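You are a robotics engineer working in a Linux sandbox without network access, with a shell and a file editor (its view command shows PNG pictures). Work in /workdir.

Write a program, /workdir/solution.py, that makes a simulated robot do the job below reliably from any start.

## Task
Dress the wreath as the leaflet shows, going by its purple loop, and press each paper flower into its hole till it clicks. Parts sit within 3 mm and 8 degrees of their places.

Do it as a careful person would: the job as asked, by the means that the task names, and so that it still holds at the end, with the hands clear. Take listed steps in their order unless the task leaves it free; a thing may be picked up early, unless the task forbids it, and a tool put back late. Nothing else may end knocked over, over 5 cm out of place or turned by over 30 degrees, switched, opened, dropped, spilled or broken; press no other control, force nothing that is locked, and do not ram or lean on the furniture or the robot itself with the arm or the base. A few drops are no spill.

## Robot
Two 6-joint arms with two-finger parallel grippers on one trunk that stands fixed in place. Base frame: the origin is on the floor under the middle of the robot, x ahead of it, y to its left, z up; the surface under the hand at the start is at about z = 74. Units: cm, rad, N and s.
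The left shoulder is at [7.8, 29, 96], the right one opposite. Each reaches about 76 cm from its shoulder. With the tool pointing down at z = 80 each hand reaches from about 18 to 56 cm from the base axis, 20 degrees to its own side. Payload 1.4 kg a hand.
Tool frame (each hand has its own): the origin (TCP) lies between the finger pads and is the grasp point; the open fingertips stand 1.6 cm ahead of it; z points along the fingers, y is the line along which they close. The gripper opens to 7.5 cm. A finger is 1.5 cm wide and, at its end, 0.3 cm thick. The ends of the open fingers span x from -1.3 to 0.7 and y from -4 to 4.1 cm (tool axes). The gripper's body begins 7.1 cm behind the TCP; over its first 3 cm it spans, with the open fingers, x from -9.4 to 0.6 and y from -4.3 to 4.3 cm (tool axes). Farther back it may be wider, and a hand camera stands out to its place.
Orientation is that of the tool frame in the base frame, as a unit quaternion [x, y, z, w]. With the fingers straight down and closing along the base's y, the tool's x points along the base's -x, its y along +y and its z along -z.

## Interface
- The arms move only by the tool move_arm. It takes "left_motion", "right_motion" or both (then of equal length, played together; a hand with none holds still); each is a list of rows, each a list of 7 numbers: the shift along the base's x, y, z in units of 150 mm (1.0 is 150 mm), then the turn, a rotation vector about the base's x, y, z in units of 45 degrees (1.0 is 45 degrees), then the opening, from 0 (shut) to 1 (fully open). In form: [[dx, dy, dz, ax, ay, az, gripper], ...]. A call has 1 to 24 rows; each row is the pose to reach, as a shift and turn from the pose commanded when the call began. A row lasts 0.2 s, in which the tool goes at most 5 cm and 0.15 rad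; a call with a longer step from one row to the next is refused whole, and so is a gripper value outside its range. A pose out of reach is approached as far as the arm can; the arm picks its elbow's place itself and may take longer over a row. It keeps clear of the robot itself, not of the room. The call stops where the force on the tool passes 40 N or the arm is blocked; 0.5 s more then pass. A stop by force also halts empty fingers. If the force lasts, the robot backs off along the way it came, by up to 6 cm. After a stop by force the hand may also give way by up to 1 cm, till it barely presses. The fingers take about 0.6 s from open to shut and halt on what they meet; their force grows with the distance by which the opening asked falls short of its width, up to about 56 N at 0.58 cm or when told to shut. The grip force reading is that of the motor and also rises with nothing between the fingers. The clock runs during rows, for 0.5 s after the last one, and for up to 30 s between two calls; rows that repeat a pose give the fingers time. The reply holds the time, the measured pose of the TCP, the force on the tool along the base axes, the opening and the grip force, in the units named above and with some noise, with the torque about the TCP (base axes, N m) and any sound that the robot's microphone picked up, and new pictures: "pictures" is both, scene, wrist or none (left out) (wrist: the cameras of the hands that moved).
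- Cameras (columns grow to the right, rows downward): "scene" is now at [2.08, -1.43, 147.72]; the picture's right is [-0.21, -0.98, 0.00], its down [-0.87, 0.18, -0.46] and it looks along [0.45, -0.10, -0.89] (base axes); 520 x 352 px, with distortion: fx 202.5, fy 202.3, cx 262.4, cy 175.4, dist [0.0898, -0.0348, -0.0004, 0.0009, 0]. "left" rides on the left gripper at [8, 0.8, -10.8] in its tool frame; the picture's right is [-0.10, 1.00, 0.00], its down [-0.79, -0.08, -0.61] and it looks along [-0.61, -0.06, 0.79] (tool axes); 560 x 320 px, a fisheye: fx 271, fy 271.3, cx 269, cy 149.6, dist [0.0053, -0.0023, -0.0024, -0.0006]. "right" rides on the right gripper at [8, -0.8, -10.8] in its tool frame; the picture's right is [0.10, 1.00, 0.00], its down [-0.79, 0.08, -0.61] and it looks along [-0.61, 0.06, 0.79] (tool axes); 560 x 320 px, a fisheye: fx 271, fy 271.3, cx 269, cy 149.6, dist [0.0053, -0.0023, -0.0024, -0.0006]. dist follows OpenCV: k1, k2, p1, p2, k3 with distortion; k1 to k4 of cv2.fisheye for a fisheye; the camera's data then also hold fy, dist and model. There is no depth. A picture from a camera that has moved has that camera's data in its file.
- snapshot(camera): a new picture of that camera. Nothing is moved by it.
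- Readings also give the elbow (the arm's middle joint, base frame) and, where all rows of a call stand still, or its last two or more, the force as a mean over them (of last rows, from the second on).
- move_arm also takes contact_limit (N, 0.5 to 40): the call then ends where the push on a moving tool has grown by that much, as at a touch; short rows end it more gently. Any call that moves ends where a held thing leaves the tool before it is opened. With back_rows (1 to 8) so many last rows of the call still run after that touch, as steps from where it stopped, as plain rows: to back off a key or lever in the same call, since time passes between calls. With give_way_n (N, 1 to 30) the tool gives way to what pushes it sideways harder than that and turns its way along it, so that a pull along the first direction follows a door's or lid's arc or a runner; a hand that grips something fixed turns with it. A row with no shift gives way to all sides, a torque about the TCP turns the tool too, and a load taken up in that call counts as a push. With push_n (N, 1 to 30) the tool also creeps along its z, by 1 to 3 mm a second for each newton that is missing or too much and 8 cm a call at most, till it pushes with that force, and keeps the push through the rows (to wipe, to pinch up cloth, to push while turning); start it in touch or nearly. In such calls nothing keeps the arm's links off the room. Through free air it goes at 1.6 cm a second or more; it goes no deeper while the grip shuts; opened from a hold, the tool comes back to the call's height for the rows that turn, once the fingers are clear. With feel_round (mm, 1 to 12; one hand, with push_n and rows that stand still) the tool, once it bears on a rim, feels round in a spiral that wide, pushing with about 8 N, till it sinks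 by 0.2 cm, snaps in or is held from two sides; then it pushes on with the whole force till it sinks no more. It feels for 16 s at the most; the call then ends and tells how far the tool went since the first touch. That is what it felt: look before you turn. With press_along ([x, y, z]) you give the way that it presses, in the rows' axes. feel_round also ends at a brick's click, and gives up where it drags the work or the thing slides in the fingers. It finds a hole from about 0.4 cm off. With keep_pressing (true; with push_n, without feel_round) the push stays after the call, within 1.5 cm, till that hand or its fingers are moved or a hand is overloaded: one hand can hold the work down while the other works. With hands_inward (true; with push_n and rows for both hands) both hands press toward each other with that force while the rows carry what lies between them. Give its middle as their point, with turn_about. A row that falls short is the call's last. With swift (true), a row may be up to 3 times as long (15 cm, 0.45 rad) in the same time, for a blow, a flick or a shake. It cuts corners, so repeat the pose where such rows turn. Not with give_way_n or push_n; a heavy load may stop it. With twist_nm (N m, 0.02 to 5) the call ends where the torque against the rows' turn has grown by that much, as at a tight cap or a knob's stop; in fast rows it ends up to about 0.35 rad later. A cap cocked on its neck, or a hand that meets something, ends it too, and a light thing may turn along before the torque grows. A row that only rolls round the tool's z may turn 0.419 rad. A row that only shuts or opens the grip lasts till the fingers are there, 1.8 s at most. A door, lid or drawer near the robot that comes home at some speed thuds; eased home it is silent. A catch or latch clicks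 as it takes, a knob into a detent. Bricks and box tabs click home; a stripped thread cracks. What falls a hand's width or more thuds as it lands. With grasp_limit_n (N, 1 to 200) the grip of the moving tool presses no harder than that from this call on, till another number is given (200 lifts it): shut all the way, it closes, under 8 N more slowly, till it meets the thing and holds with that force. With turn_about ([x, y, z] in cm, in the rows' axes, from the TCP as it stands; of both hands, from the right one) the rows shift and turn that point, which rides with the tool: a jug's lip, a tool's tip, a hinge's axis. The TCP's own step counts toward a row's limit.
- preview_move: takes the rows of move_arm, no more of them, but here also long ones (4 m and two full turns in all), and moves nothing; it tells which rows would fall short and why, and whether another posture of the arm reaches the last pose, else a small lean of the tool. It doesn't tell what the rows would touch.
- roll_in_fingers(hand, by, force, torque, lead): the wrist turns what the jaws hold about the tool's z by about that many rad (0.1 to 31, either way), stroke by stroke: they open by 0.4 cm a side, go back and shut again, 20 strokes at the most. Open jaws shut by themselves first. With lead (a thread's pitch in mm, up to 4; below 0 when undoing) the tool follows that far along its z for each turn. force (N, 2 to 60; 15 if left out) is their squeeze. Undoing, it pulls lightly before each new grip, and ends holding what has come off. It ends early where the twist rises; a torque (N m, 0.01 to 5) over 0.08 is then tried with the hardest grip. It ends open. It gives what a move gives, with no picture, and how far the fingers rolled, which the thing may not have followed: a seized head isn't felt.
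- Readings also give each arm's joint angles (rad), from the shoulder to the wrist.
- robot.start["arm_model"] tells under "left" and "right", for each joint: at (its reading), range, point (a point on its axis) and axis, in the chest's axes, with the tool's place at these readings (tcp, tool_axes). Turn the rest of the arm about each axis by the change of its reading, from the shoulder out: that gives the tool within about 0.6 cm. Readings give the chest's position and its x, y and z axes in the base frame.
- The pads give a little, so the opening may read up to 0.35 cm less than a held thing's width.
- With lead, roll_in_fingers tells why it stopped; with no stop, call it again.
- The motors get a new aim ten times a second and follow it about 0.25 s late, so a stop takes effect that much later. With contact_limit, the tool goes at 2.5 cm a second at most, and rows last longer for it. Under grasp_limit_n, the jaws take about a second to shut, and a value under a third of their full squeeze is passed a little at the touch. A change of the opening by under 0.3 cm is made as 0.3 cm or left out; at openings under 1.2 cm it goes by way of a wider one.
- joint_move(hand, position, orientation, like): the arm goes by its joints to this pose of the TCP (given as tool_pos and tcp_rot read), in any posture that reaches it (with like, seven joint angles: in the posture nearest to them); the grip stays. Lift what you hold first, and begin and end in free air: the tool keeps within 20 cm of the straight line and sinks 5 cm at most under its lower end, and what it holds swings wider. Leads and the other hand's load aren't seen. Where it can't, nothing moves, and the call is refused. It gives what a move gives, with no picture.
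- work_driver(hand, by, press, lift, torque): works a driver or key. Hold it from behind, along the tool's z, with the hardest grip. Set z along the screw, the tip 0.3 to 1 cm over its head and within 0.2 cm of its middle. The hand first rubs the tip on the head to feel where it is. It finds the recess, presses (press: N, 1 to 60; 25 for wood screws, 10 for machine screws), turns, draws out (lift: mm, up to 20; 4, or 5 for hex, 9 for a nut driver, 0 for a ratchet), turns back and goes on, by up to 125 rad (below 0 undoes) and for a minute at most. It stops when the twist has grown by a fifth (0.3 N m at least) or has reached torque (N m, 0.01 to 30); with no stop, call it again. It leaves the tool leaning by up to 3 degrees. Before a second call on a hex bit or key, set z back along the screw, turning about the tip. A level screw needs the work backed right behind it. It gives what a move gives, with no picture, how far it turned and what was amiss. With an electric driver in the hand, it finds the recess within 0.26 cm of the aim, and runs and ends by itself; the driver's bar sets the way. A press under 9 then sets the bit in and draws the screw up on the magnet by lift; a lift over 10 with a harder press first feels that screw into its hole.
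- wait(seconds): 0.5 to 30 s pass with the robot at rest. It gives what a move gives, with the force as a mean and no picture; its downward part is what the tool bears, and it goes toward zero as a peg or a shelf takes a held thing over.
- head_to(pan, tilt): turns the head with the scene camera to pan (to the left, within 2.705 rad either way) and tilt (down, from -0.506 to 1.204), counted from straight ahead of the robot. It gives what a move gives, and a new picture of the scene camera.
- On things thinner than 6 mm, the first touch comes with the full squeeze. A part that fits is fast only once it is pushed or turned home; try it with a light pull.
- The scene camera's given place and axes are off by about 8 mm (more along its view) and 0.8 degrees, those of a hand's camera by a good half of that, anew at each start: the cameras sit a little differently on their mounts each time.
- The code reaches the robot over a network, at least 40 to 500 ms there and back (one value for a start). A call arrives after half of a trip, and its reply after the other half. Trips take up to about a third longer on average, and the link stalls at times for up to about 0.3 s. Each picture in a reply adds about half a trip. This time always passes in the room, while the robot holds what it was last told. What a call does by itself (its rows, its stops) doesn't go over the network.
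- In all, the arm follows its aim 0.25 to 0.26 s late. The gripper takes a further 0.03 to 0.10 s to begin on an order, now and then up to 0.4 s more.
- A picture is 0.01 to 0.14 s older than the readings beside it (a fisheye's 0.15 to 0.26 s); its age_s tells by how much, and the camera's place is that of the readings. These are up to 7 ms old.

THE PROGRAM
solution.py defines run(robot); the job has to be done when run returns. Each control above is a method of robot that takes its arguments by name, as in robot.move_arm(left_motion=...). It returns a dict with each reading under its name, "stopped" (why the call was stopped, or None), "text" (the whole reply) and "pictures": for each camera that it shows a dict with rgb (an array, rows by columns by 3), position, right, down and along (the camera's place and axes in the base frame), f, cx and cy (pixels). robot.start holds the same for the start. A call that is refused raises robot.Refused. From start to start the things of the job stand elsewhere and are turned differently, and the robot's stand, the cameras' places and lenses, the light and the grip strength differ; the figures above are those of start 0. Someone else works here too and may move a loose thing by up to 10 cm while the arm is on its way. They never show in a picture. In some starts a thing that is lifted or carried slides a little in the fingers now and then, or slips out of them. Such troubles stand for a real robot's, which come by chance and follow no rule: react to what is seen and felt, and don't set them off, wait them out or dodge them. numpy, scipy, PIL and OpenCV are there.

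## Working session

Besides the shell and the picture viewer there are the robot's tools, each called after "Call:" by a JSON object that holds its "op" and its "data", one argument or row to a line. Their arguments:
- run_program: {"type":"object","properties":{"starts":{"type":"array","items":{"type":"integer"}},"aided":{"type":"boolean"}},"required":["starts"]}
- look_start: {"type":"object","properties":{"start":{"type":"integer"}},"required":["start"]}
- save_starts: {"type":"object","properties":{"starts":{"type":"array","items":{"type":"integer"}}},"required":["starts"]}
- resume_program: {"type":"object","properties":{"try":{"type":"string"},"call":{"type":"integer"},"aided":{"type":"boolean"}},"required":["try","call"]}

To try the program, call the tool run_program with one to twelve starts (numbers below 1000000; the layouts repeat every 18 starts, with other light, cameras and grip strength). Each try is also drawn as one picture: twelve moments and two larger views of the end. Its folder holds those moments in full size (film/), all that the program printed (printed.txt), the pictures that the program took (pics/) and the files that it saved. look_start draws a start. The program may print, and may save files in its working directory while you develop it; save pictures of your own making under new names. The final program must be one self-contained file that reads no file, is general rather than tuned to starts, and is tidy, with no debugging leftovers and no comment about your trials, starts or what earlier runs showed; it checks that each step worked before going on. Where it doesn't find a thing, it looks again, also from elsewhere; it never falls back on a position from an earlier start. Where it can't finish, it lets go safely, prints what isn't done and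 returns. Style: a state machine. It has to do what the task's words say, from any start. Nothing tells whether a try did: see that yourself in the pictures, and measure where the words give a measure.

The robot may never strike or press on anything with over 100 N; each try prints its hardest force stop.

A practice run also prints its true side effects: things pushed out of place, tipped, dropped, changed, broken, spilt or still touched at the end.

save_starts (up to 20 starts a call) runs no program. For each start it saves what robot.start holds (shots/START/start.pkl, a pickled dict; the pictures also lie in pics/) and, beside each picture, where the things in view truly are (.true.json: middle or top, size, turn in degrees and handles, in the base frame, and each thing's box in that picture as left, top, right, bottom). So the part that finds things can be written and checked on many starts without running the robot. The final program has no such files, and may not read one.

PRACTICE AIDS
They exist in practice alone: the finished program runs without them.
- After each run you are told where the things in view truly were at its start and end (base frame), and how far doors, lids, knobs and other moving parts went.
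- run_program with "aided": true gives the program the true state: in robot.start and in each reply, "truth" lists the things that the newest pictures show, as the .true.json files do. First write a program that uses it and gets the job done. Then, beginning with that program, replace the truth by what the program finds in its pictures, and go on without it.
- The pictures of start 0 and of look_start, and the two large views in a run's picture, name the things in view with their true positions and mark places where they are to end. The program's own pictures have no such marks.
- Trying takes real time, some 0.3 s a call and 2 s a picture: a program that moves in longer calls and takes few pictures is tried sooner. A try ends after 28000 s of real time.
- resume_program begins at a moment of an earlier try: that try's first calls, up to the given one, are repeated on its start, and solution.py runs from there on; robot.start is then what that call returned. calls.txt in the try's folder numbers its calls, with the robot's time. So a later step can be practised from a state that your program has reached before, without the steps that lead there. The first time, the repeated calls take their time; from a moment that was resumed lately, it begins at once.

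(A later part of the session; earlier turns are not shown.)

```bash
cd /workdir; cat src/p7_world.py src/p8_plan.py
```

```text
# ---------------------------------------------------------------- what is known of the table

@dataclass(eq=False)
class Flower:
    """A flower on the table, or in the tool's frame while it is held."""

    colour: str
    waist: np.ndarray  # the middle of its widest ring
    axis: np.ndarray = None  # from peg to bloom; None till a hand's camera has seen it
    tries: int = 0

    @property
    def kind(self):
        return KINDS[self.colour]

    @property
    def tip(self):
        return self.waist - self.kind.waist * self.axis

    def moved(self, x):
        """This flower, shifted and turned about its waist by six numbers."""
        return Flower(self.colour, self.waist + x[:3], turn(x[3:]) @ self.axis, self.tries)

    def distance(self, points):
        kind, d = self.kind, points - self.waist
        if self.axis is None:
            return norm(d) - kind.width / 2 - 0.4
        along = d @ self.axis
        out = norm(d - along[..., None] * self.axis)
        crown = kind.height - kind.waist - 1
        return np.minimum(beyond(out - kind.width / 2 + 0.8, np.maximum(-along, along - crown)) - 0.8,
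                          beyond(out - 0.6, np.abs(along + kind.waist / 2) - kind.waist / 2))


def beyond(*past):
    """Distance from a block, given how far a point lies past each of its bounds."""
    past = np.stack(past, -1)
    return norm(np.maximum(past, 0)) + np.minimum(past.max(-1), 0)


def box_distance(box, points):
    q = np.abs((points[..., :2] - box[:2]) @ rot(2, box[2])[:2, :2]) - box[3:5]
    return beyond(q[..., 0], q[..., 1], points[..., 2] - box[5])


def body_distance(points):
    """Distance from the plate that carries the arms, and from their shoulders."""
    x, y, z = points[..., 0], np.abs(points[..., 1]), points[..., 2]
    return np.minimum(beyond(x - 16.3, y - 44.2, z - PLATE_TOP), beyond(np.hypot(x - 6, y - 30) - 6, z - 102))


def resting_height(kind, tilt):
    """Height of a flower's waist over a level on which it rests at this tilt."""
    height, radius = np.vstack([[0, 0.1], kind.bloom + [0, 0.17], [kind.height, 0.7]]).T
    tilt = np.asarray(tilt)[..., None]
    return ((kind.waist - height) * np.cos(tilt) + radius * np.abs(np.sin(tilt))).max(-1)


class World:
    """Where the wreath, the flowers and the other things are."""

    def __init__(self):
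        self.ring = self.pattern = self.table = self.allowed = None
        self.boxes, self.boards, self.flowers, self.decoys = [], [], [], []
        self.seated = set()

    @property
    def holes(self):
        return hole_places(self.ring)

    def free_holes(self, colour):
        return [k for k in range(HOLES) if self.pattern[k] == colour and k not in self.seated]

    def in_hole(self, k):
        return Flower(self.pattern[k], self.holes[k] + (KINDS[self.pattern[k]].waist - PEG) * UP, UP)

    def missing(self):
        return HOLES - len(self.seated) - len(self.flowers)

    def ground(self, xy):
        """Height of the table or of the board under these points."""
        level = np.full(xy.shape[:-1], TABLE_Z)
        for board in self.boards:
            level[box_distance(np.r_[board, BOARD_HALF, 1], lifted(xy, 0)) < 0] = BOARD_TOP
        return level

    def distance(self, points):
        """Distance from the nearest thing on the table, exact up to a few cm."""
        gap = points[..., 2] - TABLE_Z
        for box in self.boxes:
            gap = np.minimum(gap, box_distance(box, points) - 1)
        low = points[..., 2] < TABLE_Z + 10
        points, least = points[low], gap[low]
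        ring = beyond(np.abs(norm(points[:, :2] - self.ring[:2]) - 11.5) - 4, points[:, 2] - RING_TOP - 0.1)
        loop = np.r_[placed(self.ring, np.array([[16.5, 0]]))[0], self.ring[2], 2, 2, RING_TOP - 0.4]
        for box in [loop] + [np.r_[board, BOARD_HALF, BOARD_TOP] for board in self.boards]:
            least = np.minimum(least, box_distance(box, points))
        for flower in self.flowers + [self.in_hole(k) for k in self.seated]:
            near = (np.abs(points[:, 0] - flower.waist[0]) < 8) & (np.abs(points[:, 1] - flower.waist[1]) < 8)
            least[near] = np.minimum(least[near], flower.distance(points[near]))
        gap[low] = np.minimum(least, ring)
        return gap

    def rests(self, kind, waist):
        """The tilts at which a flower can rest here, and the heights of its waist."""
        tilts = np.array([0, kind.lying, kind.sideways, np.pi])
        level = RING_TOP if norm((self.holes - waist)[:, :2]).min() < 1 else self.ground(waist[None, :2])[0]
        return tilts, level + resting_height(kind, tilts) - PEG * (tilts == 0) * (level > TABLE_Z)

    def oddness(self, kind, waist, axis):
        """How unlike any way of resting a flower's pose is."""
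        tilts, heights = self.rests(kind, waist)
        return min(10, np.min(((np.arccos(axis[2]) - tilts) / 0.17) ** 2 + ((waist[2] - heights) / 0.35) ** 2))

    def settle(self, flower, ray):
        """Draw a flower, as fitted along this line of sight, to the nearest pose in which it can rest."""
        tilt = np.arccos(flower.axis[2])
        rest, height = min(zip(*self.rests(flower.kind, flower.waist)), key=lambda rest: abs(rest[0] - tilt))
        if abs(rest - tilt) < 0.3:
            rise = height - flower.waist[2]
            flower.axis = direction(rest, bearing(flower.axis))
            flower.waist = flower.waist + ray * 0.6 * rise / ray[2] * (abs(rise) < 0.9)

    def note_furnishings(self, view):
        table, tall, self.boxes = find_furnishings(view, self.ring)
        self.table = STEP * cv2.distanceTransform(table, cv2.DIST_L2, 3)
        front = np.roll(table, -int(8 / STEP), 0) * (PLAN[..., 0] < self.ring[0])  # the robot may hide the front edge
        self.allowed = cv2.erode(table | front, disc(3)) > cv2.dilate(tall, disc(2))

    def note_blooms(self, view):
        """Bring the loose flowers up to date. Those that the scene camera misses give way to new ones."""
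        seated = [self.in_hole(k) for k in self.seated]
        ranks = {flower: 9 if view.arm else 0.2 for flower in self.flowers}
        unseen = list(self.flowers)
        for strength, colour, place in find_blooms(view, self.allowed):
            def offset(flower):
                return norm(view.on_level(view.project(flower.waist), place[2]) - place) + 9 * (flower.colour != colour)

            if (any(offset(flower) < 2 for flower in seated) or sum(norm((decoy - place)[:2]) < 2 for decoy in self.decoys) > 1
                    or (view.arm and norm(place - view.position) > 40)):
                continue
            flower = min(unseen, key=offset, default=None)
            if flower and offset(flower) < 3:
                unseen.remove(flower)
                if offset(flower) > 1.5:
                    flower.axis = None
            else:
                flower = Flower(colour, place)
            if flower.axis is None:
                flower.waist = place
            ranks[flower] = max(ranks.get(flower, 0), strength)
        ranked = sorted(ranks, key=ranks.get, reverse=True)
        self.flowers = [flower for colour in KINDS
                        for flower in [f for f in ranked if f.colour == colour][:len(self.free_holes(colour))]]

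    def note_boards(self, view):
        dots = board_marks(view)[1]
        self.boards = [sharpen_board(dots, board) for board in self.boards]

    def note_eyelets(self, view, k):
        """Fit the ring to the eyelets in a close view. Gives the place of one hole, or None if the ring is elsewhere."""
        seen = view.on_level(find_eyelets(view), RING_TOP)
        seen = seen[norm(seen - view.position) < 32]
        free = np.array([j for j in range(HOLES) if j not in self.seated])
        numbers = free[norm(seen[:, None] - self.holes[free]).argmin(1)]
        near = norm(seen - self.holes[numbers]) < 2
        if near.sum() <= (~near).sum():
            return None
        seen, numbers, before = seen[near], numbers[near], self.ring
        self.ring = least_squares(lambda x: np.r_[(hole_places(x)[numbers] - seen).ravel() / 0.2, (x - before) * [1, 1, 15]],
                                  before, loss="soft_l1").x
        offsets = seen - self.holes[numbers]
        weights = (norm(offsets) < 0.6) / (1 + norm(seen - self.holes[k]) ** 2) + 1e-6
        return self.holes[k] + weights @ offsets / weights.sum()


def ring_level(view):
    """The height at which the ring's top appears in a close view, by the spacing of the nearest eyelets."""
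    seen = view.on_level(find_eyelets(view), RING_TOP)
    seen = seen[norm(seen - view.position) < 24]
    scales = norm(seen[:, None] - seen)[np.triu_indices(len(seen), 1)] / (2 * RING_RADIUS * np.sin(PITCH / 2))
    drops = (1 / scales[np.abs(scales - 1) < 0.07] - 1) * (view.position[2] - RING_TOP)
    return RING_TOP - (drops.sum() + 0.07) / (len(drops) + 0.5)


def see_bloom(view, hold):
    """The held flower, moved to where the hand's camera shows its bloom."""
    p, R = view.arm.pose()
    glimpse = Glimpse(view, hold.colour, p + R @ hold.waist, reaches=[0])
    hold = hold.moved(np.r_[0, -hold.waist[1], 0, 0, 0, 0])

    def misses(x):
        flower = hold.moved(x)
        return np.r_[(glimpse.draw(p + R @ flower.waist, R @ flower.axis) - glimpse.seen).ravel(), x * [7, 50, 7, 10, 36, 10]]

    return hold.moved(least_squares(misses, np.zeros(6), max_nfev=15, ftol=1e-3).x)


def see_hold(view, hold):
    hold = see_bloom(view, hold)
    return see_peg(view, hold, clarity=0.42) or hold


def see_peg(view, hold, clarity=0.25):
    """The held flower, turned and shifted so that its peg lies where it shows. None if it does not show clearly."""
    p, R = view.arm.pose()
    seen, strength = locate_peg(view, p + R @ hold.tip, R @ hold.axis)

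    def misses(x):
        flower = hold.moved(x)
        off = landmarks(view, p + R @ flower.tip, R @ flower.axis) - seen
        return np.r_[off[0] / 0.1, off[1] / 0.6, x / [0.06, 0.06, 0.06, 0.08, 0.08, 0.08]]

    return hold.moved(least_squares(misses, np.zeros(6)).x) if strength > clarity else None


def see_contact(view, hold, hole):
    """How far beyond and beside the eyelet's middle the held flower's tip appears, and whether the ring hides it."""
    p, R = view.arm.pose()
    tip, axis, frame = p + R @ hold.tip, R @ hold.axis, rot(2, bearing(hole - view.position))
    r, g, _ = cv2.split(view.rgb)
    green = np.clip(10 * (g - r) / (g + r + 10), 0, 1)
    brass = 0.5 - green
    for profile in (PEG_PROFILE + [-0.05, 0.06], np.vstack([PEG_PROFILE[2:] + [0, 0.06], COLLAR_PROFILE]), CALYX_PROFILE):
        cv2.fillConvexPoly(brass, cv2.convexHull(view.project(lathe(profile, tip, axis)).round().astype(np.int32)), 0)
    patch = np.dstack(np.meshgrid(*[np.linspace(-1.5, 1.5, 101)] * 2))
    radius = norm(patch)
    eyelet = radius < EYELET_WIDTH / 2
    fit = cv2.filter2D(sample(brass, view.project(hole + lifted(patch, 0) @ frame.T)), -1,
                       (2.0 * eyelet - (radius < 0.92)) / eyelet.sum(), borderType=cv2.BORDER_CONSTANT)
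    middle = patch.reshape(-1, 2)[np.argmax(fit - 0.3 * radius ** 2)]
    ahead, aside = ((view.on_level(view.project(tip), hole[2]) - hole) @ frame)[:2] - middle
    hidden = sample(green, view.project(tip + np.outer([0.05, 0.1, 0.15], axis))).mean() > 0.5
    return ahead, aside, hidden and ahead < -0.55 and abs(aside) < 0.35


# ---------------------------------------------------------------- planning

# The hand as balls. A finger's rows are x, z and radius; the palm's are x, y, z and radius.
FINGER = np.array([[0.5, 1.4, 0.2], [-0.3, 1.4, 0.2], [0.45, 0.7, 0.28], [-0.8, 0.7, 0.28], [0.45, 0, 0.35], [-1.3, 0, 0.35],
                   [-2, -0.75, 0.45], [0.3, -1.5, 0.55], [-1.2, -1.5, 0.55], [-2.7, -1.5, 0.55], [-3.4, -2.35, 0.65],
                   [0.1, -3.2, 0.75], [-2.1, -3.2, 0.75], [-4.1, -3.2, 0.75], [-5.15, -4.35, 0.8], [0, -5.5, 0.9],
                   [-3, -5.5, 0.9], [-6.2, -5.5, 0.9]])
PALM = np.array([[x, y, -8.5, 1.8] for x in (-0.8, -4.4, -7.8) for y in (-3, 3)] + [[-4.4, 0, -16.6, 4], [3.5, 0, -12, 1.3]])

# Costs have no unit: a comfortable pose costs about 1.
HOPELESS = 16
DETOUR = 6  # laying a flower down to take it anew
SLANTS = np.radians(np.arange(20, 57, 6))  # angles between the fingers and a flower's axis at which its peg shows
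HOVER = 5.5
PRESS_FORCES = (21, 26, 31)

Grasp = namedtuple("Grasp", "p R opening cost numbers")


def balls(arm, a, p, R, opening):
    """Centres and radii of balls that fill the hand and the wrist."""
    parts = np.vstack([np.c_[FINGER[:, 0], side * FINGER[:, 2], FINGER[:, 1:]] for side in (1, -1)]
                      + [PALM, [8.7, 0.8 * arm.sense, -11.7, 2.3]])
    sides = np.r_[np.repeat([1, -1], len(FINGER)), np.zeros(len(PALM) + 1)]
    local = parts[:, :3] + np.asarray(opening)[..., None, None] / 2 * np.outer(sides, [0, 1, 0])
    pitch_joint, wrist = np.moveaxis(arm.chain.joints(a)[..., 1:, :], -2, 0)
    motor = wrist - 5.5 * (rot(2, a[..., 0]) @ rot(1, a[..., 1:4].sum(-1)))[..., 0]
    centres = np.concatenate([p[..., None, :] + local @ np.swapaxes(R, -1, -2), np.stack([motor, pitch_joint], -2)], -2)
    return centres, np.r_[parts[:, 3], 3.2, 4]


def pinch(gap, scale=0.35):
    """The cost of passing this close."""
    return np.exp(-np.maximum(gap, 0) / scale) + 2 * np.maximum(-gap, 0) / scale


def joint_cost(arm, a):
    room = np.minimum(a - arm.chain.limits[:, 0], arm.chain.limits[:, 1] - a) / [0.15, 0.15, 0.4, 0.15, 0.15, 0.15]
    return 3 * (np.clip(1 - room, 0, 1) ** 2).sum(-1) + HOPELESS * (room.min(-1) < 0.05) + np.maximum(-room, 0).sum(-1)


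def body_cost(arm, a, opening, margin=0.0):
    """The robot keeps clear of itself by its own readings, so these count here."""
    centres, radii = balls(arm, a, *arm.chain.forward(a), opening)
    return 4 * pinch((body_distance(centres) - radii).min(-1) - margin - 0.6, 0.5)


def pose_cost(world, arm, p, R, opening, margin=0.0):
    """How hard these poses are to reach, and how close to other things they bring the hand."""
    a = arm.solve(p, R)
    cost = joint_cost(arm, a) + 2 * norm(arm.pose(a)[0] - p)
    for failed in arm.failures:
        cost += 4 * np.exp(-norm(a - failed) ** 2 / 0.1)
    near = cost < 2 * HOPELESS
    a, opening = a[near], np.broadcast_to(opening, cost.shape)[near]
    centres, radii = balls(arm, a, p[near], R[near], opening)
    cost[near] += 0.6 * pinch(world.distance(centres) - radii - margin).sum(-1) + body_cost(arm, a, opening, margin)
    return np.where(near, cost, cost + HOPELESS)


def sight_cost(world, target, eye, reaches, width):
    """What stands between a camera and what it is to see."""
    points = target[..., None, :] + np.array(reaches)[:, None] * unit(eye - target)[..., None, :]
    return pinch(np.minimum(world.distance(points), body_distance(points)) - width).max(-1)


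def plan_route(world, arm, goal, hold):
    """Angles on the way to a goal: straight through joint space, bowed where that would come too close."""
    def path(bow, t):
        return arm.angles + t[:, None] * (goal - arm.angles) + (4 * t * (1 - t))[:, None] * bow[..., None, :]

    def cost(bow):
        a = path(bow, np.linspace(0.04, 0.96, 14))
        p, R = arm.pose(a)
        centres, radii = balls(arm, a, p, R, arm.opening)
        gaps = (np.min([centres[..., 2] - TABLE_Z - 6] + [box_distance(box, centres) - 2 for box in world.boxes], 0) - radii).min(-1)
        total = joint_cost(arm, a) + body_cost(arm, a, arm.opening, 1.0)
        if hold:
            tip = p + R @ hold.tip
            gaps = np.minimum(gaps, tip[..., 2] - TABLE_Z - 6)
            total += 0.3 * pinch(on_plan(world.table, tip[..., :2]) - 3, 2) + 0.1 * np.maximum(tip[..., 2] - TABLE_Z - 10, 0)
        return (total + 4 * pinch(gaps, 0.6)).mean(-1) + 2 * norm(bow)

    bow = np.zeros((1, 6))
    if cost(bow)[0] > 0.3:
        bow = np.vstack([bow, search(cost, [-0.3, -0.6, -0.6, -0.6, -0.5, -0.5], [0.3, 0.3, 0.6, 0.6, 0.5, 0.5], 300)[0]])
    bow = bow[cost(bow).argmin()]
    return path(bow, np.array([0.15, 0.35, 0.6, 0.85]) if bow.any() else np.zeros(0))


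VIEW_BOUNDS = np.array([[-0.7, -0.9, -2, -0.35, -0.35, 14], [1.3, 0.9, 2, 0.35, -0.05, 40]])


def viewing(arm, target, x):
    """Tool poses and lines of sight for rows of pitch, swing, roll, the target's place in the picture and its range."""
    R = rot(2, bearing(target - arm.chain.base)) @ rot(1, np.pi - x[..., 0]) @ rot(0, x[..., 1]) @ rot(2, x[..., 2])
    place, axes = arm.camera_mount()
    ray = apply(R @ axes, unit(lifted(x[..., 3:5], 1)))
    return target - x[..., 5:] * ray - R @ place, R, ray


def view_cost(world, arm, p, R):
    return pose_cost(world, arm, p, R, arm.FULL_OPENING, 1.5) + pinch((p + 1.6 * R[..., 2])[..., 2] - TABLE_Z - 8)


def plan_view(world, arm, target, distance, other_ray=None):
    """Angles for a look at a place: from above, or across an earlier line of sight."""
    def cost(x):
        p, R, ray = viewing(arm, target, x)
        aim = 3 * (1 + ray[:, 2]) if other_ray is None else 6 * (ray @ other_ray - 0.65) ** 2 + 6 * (ray[:, 2] + 0.75) ** 2
        return (view_cost(world, arm, p, R) + aim + ((x[:, 5] - distance) / 10) ** 2
                + sight_cost(world, target, target - ray, [5, 7, 10], 1.5) + 0.15 * norm(arm.solve(p, R) - arm.angles))

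    return arm.solve(*viewing(arm, target, search(cost, *VIEW_BOUNDS)[0])[:2])


def plan_calibration(world, arm, count=7):
    """Angles for looks at the whole ring, as unlike each other as can be."""
    low, high = VIEW_BOUNDS * [0.8, 0.7, 0.8, 0.4, 1, 0] + [[0, 0, 0, 0, 0.08, 23], [0, 0, 0, 0, -0.15, 36]]
    p, R, ray = viewing(arm, lifted(world.ring[:2], RING_TOP), RANDOM.uniform(low, high, (4000, 6)))
    a = arm.solve(p, R)[(view_cost(world, arm, p, R) < 0.4) & (ray[:, 2] < -0.6) & (p[:, 2] > TABLE_Z + 11)]
    chosen = [a[norm(a - a.mean(0)).argmin()]]
    while len(chosen) < count:
        chosen.append(a[norm((a[:, None] - np.array(chosen)) * [2, 2, 2, 1, 1, 0.7]).min(1).argmax()])
    return sorted(chosen, key=lambda angles: angles[5])


def holding(hold, heading, tilt=0.0):
    """Tool axes that tilt the held flower toward a heading, about the closing line."""
    side = unit([0, 1, 0] - hold.axis[1] * hold.axis)
    return rot(2, heading) @ rot(1, tilt) @ np.array([np.cross(side, hold.axis), side, hold.axis])


def plan_insertion(world, arm, hold):
    """The cost, the hole and the heading of the best way to set this flower into the wreath."""
    free = world.free_holes(hold.colour)
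    numbers, heading = grid(free, np.radians(np.arange(0, 360, 4)))
    hole, R = world.holes[numbers], holding(hold, heading)
    p, opening = hole - PEG * UP - R @ hold.tip, hold.kind.width + 0.8
    above = arm.solve(p + (HOVER + PEG) * UP, R)
    pressing = arm.pressing(arm.solve(p, R), hold.tip, PRESS_FORCES[1])
    sight = arm.camera_mount()[0] - hold.tip
    cost = (pose_cost(world, arm, p, R, opening) + body_cost(arm, pressing, opening) + 0.5 * joint_cost(arm, above) + 0.2 * (above[:, 4] ** 2 + above[:, 5] ** 2)
            + 0.7 * sight_cost(world, hole, hole + R @ sight, [3, 4, 5, 6.5], 0.3)
            + 0.5 * ((np.arccos(unit(sight) @ hold.axis) - 0.98) / 0.1) ** 2 + (hold.axis[1] / 0.3) ** 2)
    other = next(other for other in arm.link.arms.values() if other is not arm)
    best = np.argmin(cost - 0.15 * np.maximum(norm(hole - other.chain.base) - 45, 0))  # leave it the holes that suit it
    return cost[best], numbers[best], heading[best]


def insertion_costs(world, arm, colour):
    """What setting a flower of this colour would cost, for each of the SLANTS."""
    holds = (Flower(colour, np.array([0, 0, 0.6]), direction(np.pi - slant, np.pi)) for slant in SLANTS)
    return np.array([plan_insertion(world, arm, hold)[0] for hold in holds])


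def slant_of(axis):
    """The angle from the fingers to a held flower's peg, positive toward the camera."""
    return np.arctan2(-axis[..., 0], -axis[..., 2])


def detour_cost(outlook, kind, slant):
    """The cost of going on by way of the table: from most grips a flower can be laid on its peg, else on its side."""
    def laying(tilt):
        return np.minimum(np.abs(slant - tilt - 0.1), np.abs(slant + tilt - 0.1)) ** 2 / 0.3

    best = min(costs.min() for costs in outlook.values())
    return best + DETOUR + np.minimum(laying(kind.lying + 0.2), DETOUR / 2 + laying(kind.sideways))


def withdrawn(p, R):
    """Where the hand waits before it goes down to a pose."""
    return p + 6.3 * unit(UP - R[..., 2])


def plan_grasp(world, arm, flower, outlook, near=None):
    """The best grasp, with what follows it. Its numbers are heading, lean, side tilt, opening, offset and depth."""
    def pose(x):
        R = rot(2, x[..., 0]) @ rot(0, x[..., 2]) @ rot(1, np.pi - x[..., 1])
        return flower.waist - apply(R[..., 1:], x[..., 4:]), R

    def cost(x):
        p, R = pose(x)
        axis = flower.axis @ R
        slant, above = slant_of(axis), arm.solve(withdrawn(p, R), R)
        rest = np.minimum(np.interp(slant, SLANTS, outlook[arm], 99, 99) + 99 * (np.abs(axis[:, 1]) > 0.4),
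                          detour_cost(outlook, flower.kind, slant))
        return (pose_cost(world, arm, p, R, x[:, 3]) + 0.5 * (joint_cost(arm, above) + body_cost(arm, above, x[:, 3])) + rest
                + 6 * np.tanh(2 * axis[:, 1] ** 2) + 2 * x[:, 4] ** 2 + 3 * (x[:, 5] - 0.6) ** 2 + 2 * x[:, 2] ** 2
                + 3 * pinch((x[:, 3] - flower.kind.width) / 2, 0.4))

    radial = bearing(flower.waist - arm.chain.base)
    low = np.array([radial - 2.5, -0.75, -0.4, flower.kind.width + 0.5, -0.6, 0.3])
    high = np.array([radial + 2.5, 1.05, 0.4, arm.FULL_OPENING, 0.6, 1.3])
    if near:
        reach = np.array([0.25, 0.15, 0.15, 2, 1, 1])
        low, high = np.maximum(low, near.numbers - reach), np.minimum(high, near.numbers + reach)
    x, value = search(cost, low, high, 600 if near else 5000)
    return Grasp(*pose(x), x[3], value, x)


def plan_lay_down(world, arm, hold, outlook):
    """The cost and the pose of laying the held flower where it can be taken in a better grip."""
    kind = hold.kind

    def pose(x):
        R = holding(hold, x[..., 2], x[..., 3])
        level = world.ground(x[..., :2])
        waist = lifted(x[..., :2], level + resting_height(kind, x[..., 3]))
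        p = waist - R @ hold.waist
        lowest = p[..., 2] + 1.6 * R[..., 2, 2] - 0.7 * np.abs(R[..., 2, 0]) - 3 * np.abs(R[..., 2, 1])
        return p + np.maximum(level + 0.3 - lowest, 0.1)[..., None] * UP, R, level

    def cost(x):
        p, R, level = pose(x)
        on_peg = np.abs(x[:, 3]) < 1.45
        tilt = np.where(on_peg, kind.lying, kind.sideways)
        waist = lifted(x[:, :2], level + resting_height(kind, tilt))
        around = lifted(x[:, None, :2] + circle([0.1, 3.6], 8), level[:, None] + 1.5)
        uneven = np.abs(world.distance(around) - 1.5).sum(1) + pinch(on_plan(world.table, x[:, :2]) - 5, 1.5) * 3
        slant = np.where(on_peg, x[:, 4], kind.sideways - 0.3)
        again = stance(x[:, 2] + np.pi * (x[:, 3] < 0), slant - tilt)
        rest = np.min([pose_cost(world, taker, waist - 0.8 * again[..., 2], again, kind.width + 2)
                       + np.where(on_peg, np.interp(slant, SLANTS, costs), DETOUR + costs.min())
                       for taker, costs in outlook.items()], 0)
        return (pose_cost(world, arm, p, R, kind.width + 1.2) + 0.5 * joint_cost(arm, arm.solve(p + 6 * UP, R)) + rest + uneven
                + ((np.abs(x[:, 3]) - tilt) / 0.2) ** 2 + 0.015 * norm(p - arm.pose()[0]))

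    x0, y0 = arm.chain.base[:2]
    slant, found = slant_of(hold.axis), []
    for sign in (1, -1):
        tilts = np.clip(np.sort(sign * (slant - np.array([-0.7, 0.9]))), 0.6, 2.2)
        if np.ptp(tilts) > 0.05:
            tilts = np.sort(sign * tilts)
            found.append(search(cost, [20, y0 - 55, -np.pi, tilts[0], SLANTS[0]], [x0 + 58, y0 + 55, np.pi, tilts[1], SLANTS[-1]], 12000))
    x, value = min(found, key=lambda result: result[1])
    return value, *pose(x)[:2]
```

```bash
cd /workdir; cat src/p9_job.py
```

```text
# ---------------------------------------------------------------- the job

class Job:
    """A state machine. Each state is a method that returns the next one, or None at the end."""

    HEAD_POSES = ((0, 1.05), (0, 0.8), (0.3, 0.95), (-0.3, 0.95))
    PARKED = np.array([1.25, -0.1, 1.5, 1.5, 0, 0])
    GRIP_FORCE = 20
    MOST_TRIES = 8

    def __init__(self, robot):
        self.link, self.world = Link(robot), World()
        self.arms = list(self.link.arms.values())
        self.scene_shift = np.zeros(3)
        self.sweeps = 0
        self.flower = self.hold = None
        self.glimpses = []
        self.outlook = self.grasp = self.hole = self.heading = self.mouth = self.clicks = None

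    # Steps that the states share.

    def travel(self, arm, goal, rest=3):
        arm.go(goal, plan_route(self.world, arm, goal, self.hold if arm is self.arm else None), rest)
        return np.abs(arm.angles - goal).max() < 0.1

    def park(self, arm):
        goal = self.PARKED * [arm.sense, 1, 1, 1, 1, 1]
        for _ in range(3):
            if np.abs(arm.angles - goal).max() < 0.1 or self.travel(arm, goal, rest=0):
                return
            self.rise(arm, 6)

    def rise(self, arm, by):
        """Straight up, or else up and toward the middle of the arm's range."""
        p, _ = arm.pose()
        out = (p - arm.chain.base) * [1, 1, 0]
        aside = unit(out) * np.sign(40 - norm(out))
        return any(arm.line(p + by * (UP + share * aside), step=1.5, rest=2) for share in (0, 0.5))

    def scene(self):
        view = View(self.link.call("snapshot", camera="scene")["pictures"]["scene"])
        view.position += self.scene_shift
        return view

    def look_at(self, target, distance, other_ray=None):
        self.arm.grip = 1.0
        self.travel(self.arm, plan_view(self.world, self.arm, target, distance, other_ray))
        return self.arm.look()

    def update_ring(self, view):
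        ring = find_ring(view, self.world.ring)
        if ring is not None:
            if abs(wrap(ring[2] - self.world.ring[2])) < 0.12:
                ring[2] = self.world.ring[2]  # the hands' cameras know it better
            self.world.ring = ring

    def calibrate(self, arm):
        """Find the arm's errors from looks at the ring. Gives the ring's pose, or None."""
        views = []
        for angles in plan_calibration(self.world, arm):
            self.travel(arm, angles, rest=4)
            views.append(arm.look())
        self.park(arm)
        sights = [(view, *found) for view in views if (found := number_eyelets(view, self.world.ring[2]))]
        if len(sights) < 5:
            return None
        ring, misfit = fit_arm(arm, sights, find_fingertips(views))
        return ring if misfit < 1.8 else None

    def holds(self):
        """Whether the fingers have a bloom between them."""
        return self.arm.opening > self.hold.kind.width - 1.5

    def over(self, point):
        """The tool's pose that holds the flower upright with its tip at a point."""
        R = holding(self.hold, self.heading)
        return point - R @ self.hold.tip, R

    def let_go(self):
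        self.hold = None
        self.arm.set_grip(self.arm.opening + 1.1, rest=2)
        self.rise(self.arm, 7)
        return self.survey

    # The states.

    def prepare(self):
        """Find the wreath, read the leaflet and calibrate the arms."""
        world = self.world
        for arm in self.arms:
            arm.resume()
            self.park(arm)
        for pan, tilt in self.HEAD_POSES:
            view = View(self.link.call("head_to", pan=pan, tilt=tilt)["pictures"]["scene"])
            world.ring = find_ring(view)
            world.pattern = None if world.ring is None else read_leaflet(view, world.ring)
            if world.pattern:
                break
        else:
            print("Could not find the wreath and read the leaflet.")
            return None
        self.link.call("head_to", pan=self.HEAD_POSES[0][0], tilt=self.HEAD_POSES[0][1])
        world.note_furnishings(self.scene())
        shifts = []
        for arm in self.arms:
            for _ in range(3):
                ring = self.calibrate(arm)
                self.update_ring(self.scene())
                if ring is not None:
                    shifts.append(ring[:2] - world.ring[:2])
                    world.ring[2] = ring[2]
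                    break
            else:
                print(f"Could not calibrate the {arm.side} arm.")
                return None
        shifts = [shift for shift in shifts if norm(shift) < 3.5]
        self.scene_shift[:2] = np.mean(shifts, 0) if shifts else 0
        view = self.scene()
        self.update_ring(view)
        world.note_furnishings(view)
        return self.survey

    def survey(self):
        """With the arms out of the way, see where everything is and choose the next flower."""
        world = self.world
        self.hold, self.glimpses = None, []
        for arm in self.arms:
            self.park(arm)
        view = self.scene()
        self.update_ring(view)
        world.boards = find_boards(view, world.table > 0, world.boards)
        world.note_blooms(view)
        if world.missing() and self.sweeps < 4:
            return self.sweep
        flowers = [flower for flower in world.flowers if flower.tries < self.MOST_TRIES]
        if not flowers:
            return None

        def ranges(points):
            return np.array([norm((points - arm.chain.base)[..., :2]) for arm in self.arms])

        def delay(flower):  # the remote holes come first, while the hand can still lean low over the near ones
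            holes = ranges(world.holes[world.free_holes(flower.colour)])
            remotest = holes[:, holes.min(0).argmax()]
            return 0.2 * ranges(flower.waist)[remotest.argmin()] - remotest.min() + 15 * flower.tries - 20 * (flower is self.flower)

        self.flower = min(flowers, key=delay)
        holes = ranges(world.holes[world.free_holes(self.flower.colour)])
        self.arm = self.arms[np.argmin(np.maximum(ranges(self.flower.waist), 45) + 0.3 * holes.min(1))]
        return self.inspect if self.flower.axis is None else self.plan

    def sweep(self):
        """Look for the flowers that the head cannot see, beginning at the table's front edge."""
        world = self.world
        self.sweeps += 1
        for x, y in ((20, 8), (20, 34), (world.ring[0], 0), (world.ring[0], 30), (world.ring[0] + 16, 25)):
            for self.arm in self.arms:
                if world.missing():
                    world.note_blooms(self.look_at(np.array([x, world.ring[1] + self.arm.sense * y, RING_TOP]), 25))
                    self.park(self.arm)
        return self.survey

    def inspect(self):
        """Find the flower's pose from two close looks."""
        world, flower = self.world, self.flower
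        flower.tries += 0.25
        self.glimpses = []
        for _ in range(2):
            view = self.look_at(flower.waist, 17, self.glimpses[0].ray if self.glimpses else None)
            if not self.glimpses:
                world.note_blooms(view)
                world.note_boards(view)
            self.glimpses.append(Glimpse(view, flower.colour, flower.waist))
            if not self.glimpses[-1].good:
                break
        if self.locate():
            return self.plan
        world.decoys.append(flower.waist)
        world.flowers = [other for other in world.flowers if other is not flower]
        return self.survey

    def locate(self):
        """Fit the flower to the glimpses, true to the last one. False if they show no such flower."""
        flower = self.flower
        if not all(glimpse.good for glimpse in self.glimpses):
            return False
        waist, axis, slip, likeness = fit_flower(self.glimpses, flower.waist, functools.partial(self.world.oddness, flower.kind))
        if likeness < 0.6 or norm(slip) > 1.2 or not TABLE_Z < waist[2] < TABLE_Z + 9:
            return False
        flower.waist, flower.axis = waist + slip, axis
        self.world.settle(flower, self.glimpses[-1].ray)
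        return True

    def plan(self):
        """Choose the arm and the grasp."""
        world, flower = self.world, self.flower
        self.outlook = {arm: insertion_costs(world, arm, flower.colour) for arm in self.arms}
        grasps = {arm: plan_grasp(world, arm, flower, self.outlook) for arm in self.arms}
        arm = min(grasps, key=lambda arm: grasps[arm].cost - 2.5 * (arm is self.arm and bool(self.glimpses)))
        self.grasp = grasps[arm]
        if self.grasp.cost > HOPELESS + 4 * flower.tries:
            flower.tries += 1
            self.flower = None
            return self.survey
        if arm is self.arm and self.glimpses:
            return self.take
        self.park(self.arm)
        self.arm = arm
        return self.inspect if flower.tries < self.MOST_TRIES else self.survey

    def take(self):
        """Look once more from just above the flower, grip it and lift it."""
        world, arm, flower, grasp = self.world, self.arm, self.flower, self.grasp
        arm.grip = min(1.0, grasp.opening / arm.FULL_OPENING)
        arrived = self.travel(arm, arm.solve(withdrawn(grasp.p, grasp.R), grasp.R))
        view, before = arm.look(), flower.waist
        self.glimpses.append(Glimpse(view, flower.colour, before))
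        if not self.locate() or norm(flower.waist - before) > 2:
            flower.axis = None
            flower.tries += 0.5
            return self.survey
        world.note_boards(view)
        grasp = plan_grasp(world, arm, flower, self.outlook, near=grasp)
        arm.grip = min(1.0, grasp.opening / arm.FULL_OPENING)
        if arrived and arm.line(withdrawn(grasp.p, grasp.R), grasp.R):
            miss, (p, R) = arm.reach(grasp.p, grasp.R), arm.pose()
            self.hold = Flower(flower.colour, (flower.waist - p) @ R * [1, 0, 1], flower.axis @ R, flower.tries)
            if miss < 0.7:
                arm.set_grip(0, rest=6, grasp_limit_n=self.GRIP_FORCE)
                if self.holds():
                    world.flowers.remove(flower)
                    self.rise(arm, 7)
                    return self.carry
        arm.failures.append(arm.solve(grasp.p, grasp.R))
        flower.axis = None
        flower.tries += 1
        return self.let_go()

    def carry(self):
        """See how the flower sits in the fingers, and decide where it goes."""
        if not self.holds():
            return self.let_go()
        self.hold = see_hold(self.arm.look(), self.hold)
        cost, self.hole, self.heading = plan_insertion(self.world, self.arm, self.hold)
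        if cost < detour_cost(self.outlook, self.hold.kind, slant_of(self.hold.axis)) + 1.5 and self.hold.tries < self.MOST_TRIES:
            return self.approach
        return self.lay_down

    def approach(self):
        """Bring the flower over its hole, and check that neither it nor the wreath has moved."""
        arm, before = self.arm, self.hold
        before.tries += 0.25
        goal = arm.solve(*self.over(self.world.holes[self.hole] + HOVER * UP))
        if not self.travel(arm, goal):
            arm.failures.append(goal)
            before.tries += 1
            return self.carry
        view = arm.look()
        if not self.holds():
            return self.let_go()
        self.hold = see_hold(view, before)
        if self.hold.axis @ before.axis < np.cos(0.25) or norm(self.hold.waist - before.waist) > 1:
            return self.carry
        return self.thread

    def find_wreath(self):
        """The hole is not where it was: stand aside, and let the head find the wreath."""
        arm, world = self.arm, self.world
        self.hold.tries += 0.75
        self.rise(arm, HOVER)
        aside = lifted(world.ring[:2] + [-4, 34 * arm.sense], TABLE_Z + 13)
        self.travel(arm, arm.solve(aside, stance(bearing(aside - arm.chain.base), 0.3)), rest=0)
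        self.update_ring(self.scene())
        return self.carry

    def thread(self):
        """Set the peg into its hole. Where it meets the ring beside the hole, that tells the ring's true level."""
        world, arm, planned = self.world, self.arm, self.hold
        self.clicks, self.mouth, level = self.link.clicks, world.holes[self.hole], None
        for _ in range(7):
            swing = arm.jacobian(self.hold.tip)[:, 1]
            if not arm.line(*self.over(self.mouth + 1.1 * swing / swing[2]), step=1.3, rest=2):
                break
            view, before = arm.look(), self.hold
            if not self.holds():
                return self.let_go()
            hole, seen = world.note_eyelets(view, self.hole), see_peg(view, before)
            self.hold = seen or see_bloom(view, before)
            if hole is None:
                return self.find_wreath
            if self.hold.axis @ planned.axis < np.cos(0.3):
                return self.reconsider()
            level = level or ring_level(view) - 0.1
            self.mouth = view.on_level(view.project(hole), level)
            if seen is None or seen.axis @ before.axis < np.cos(0.08):
                continue
            self.stroke(self.mouth - 0.1 * UP)
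            ahead, aside, hidden = see_contact(arm.look(), seen, self.mouth)
            ray = unit(self.mouth - view.position)
            farther = (ahead + (self.mouth - self.tip())[:2] @ unit(ray[:2])) / norm(ray[:2])
            for depth in (0.6, 1.2):
                if not hidden and -1.1 < ahead < 0.35 and abs(aside) < 0.35:
                    self.sink(depth)
                    ahead, aside, hidden = see_contact(arm.look(), seen, self.mouth)
            if hidden:
                self.sink(self.tip()[2] + PEG - level)
                return self.press
            self.dip_to(level + 1.0)
            level -= np.clip(farther, -0.6, 0.6) * ray[2]
        arm.failures.append(arm.angles)
        self.hold.tries += 1
        self.rise(arm, HOVER)
        return self.lay_down

    def reconsider(self):
        self.hold.tries += 0.5
        self.rise(self.arm, HOVER)
        return self.carry

    def tip(self):
        p, R = self.arm.pose()
        return p + R @ self.hold.tip

    def dip_to(self, z, beyond=0.0, rest=0):
        self.arm.dip((z - self.tip()[2]) / self.arm.jacobian(self.hold.tip)[2, 1] + beyond, rest)

    def sink(self, by):
        self.arm.line(self.arm.pose()[0] - by * UP, step=0.4, rest=2)

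    def stroke(self, aim):
        """Aim with the wrist, then come down by the shoulder alone, so that the other joints keep their aim."""
        arm = self.arm
        for _ in range(2):
            change = np.linalg.solve(arm.jacobian(self.hold.tip)[:, [1, 3, 4]], aim - self.tip())
            arm.land(np.r_[0, 0, 0, change[1:], 0], 0.0025)
        self.dip_to(aim[2], beyond=0.02, rest=3)

    def threaded(self):
        """Whether the held flower stands upright with its peg well inside the hole."""
        self.hold = see_bloom(self.arm.look(), self.hold)
        off = self.tip() - self.mouth
        return self.holds() and norm(off[:2]) < 0.8 and off[2] < -0.3 and (self.arm.pose()[1] @ self.hold.axis)[2] > np.cos(0.25)

    def fingertip_height(self):
        """How far over the ring the fingertips will be when the flower is home."""
        corners = np.stack(grid([-0.5, 0.7], [-self.arm.opening / 2, self.arm.opening / 2], [1.6]), -1)
        return ((corners - self.hold.tip) @ self.hold.axis).min() - PEG

    def regrip(self):
        """Let the threaded flower stand straight, and take it high enough for the fingertips to clear the ring."""
        arm, hold = self.arm, self.hold
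        p, R = arm.pose()
        waist, rise = p + R @ hold.waist, min(0.8, 0.8 - self.fingertip_height())
        arm.set_grip(arm.opening + 1.1, rest=4)
        if rise > 0.2:
            arm.reach(p + rise * UP, R)
        arm.set_grip(0, rest=6, grasp_limit_n=self.GRIP_FORCE)
        p, R = arm.pose()
        self.hold = Flower(hold.colour, (waist - p) @ R, UP @ R, hold.tries)

    def press(self):
        """Press till it clicks, in a new grip if the first does not do it."""
        world, arm = self.world, self.arm
        for attempt in range(3):
            if self.link.clicks == self.clicks and not self.threaded():
                return self.reconsider()
            if attempt or self.fingertip_height() < 0.15:
                self.regrip()
            for force in PRESS_FORCES:
                if self.link.clicks == self.clicks and self.holds():
                    arm.press(self.hold.tip, [0.6 * force, 0.85 * force] + [force] * 4 + [0.5 * force, 6])
            arm.press(self.hold.tip, [0], rest=1)
            if self.link.clicks > self.clicks:
                world.seated.add(self.hole)
                return self.let_go()
        self.flower = world.in_hole(self.hole)
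        self.flower.tries = self.hold.tries + 1
        world.flowers.append(self.flower)
        return self.let_go()

    def lay_down(self):
        """Lay the flower where an arm can take it in a better grip."""
        world, arm, hold = self.world, self.arm, self.hold
        for _ in range(3):
            _, p, R = plan_lay_down(world, arm, hold, self.outlook)
            if self.travel(arm, arm.solve(p + 6.5 * UP, R), rest=1) and (not self.holds() or arm.line(p, R, step=0.8, rest=2)):
                break
            arm.failures.append(arm.solve(p, R))
        if self.holds():
            self.flower = Flower(hold.colour, p + R @ hold.waist, R @ hold.axis, hold.tries + 0.25)
            world.settle(self.flower, -UP)
            world.flowers.append(self.flower)
        return self.let_go()

    def finish(self):
        """Leave the hands empty and clear, and say what is not done."""
        if self.hold:
            self.lay_down()
        for arm in self.arms:
            self.park(arm)
        left = [k + 1 for k in range(HOLES) if k not in self.world.seated]
        print(f"Not done: holes {left}, counted clockwise from the loop." if left else "Every flower has clicked into its hole.")


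def run(robot):
    job = Job(robot)
    state = job.prepare
    for _ in range(600):
        state = state()
        if state is None:
            break
    job.finish()
```

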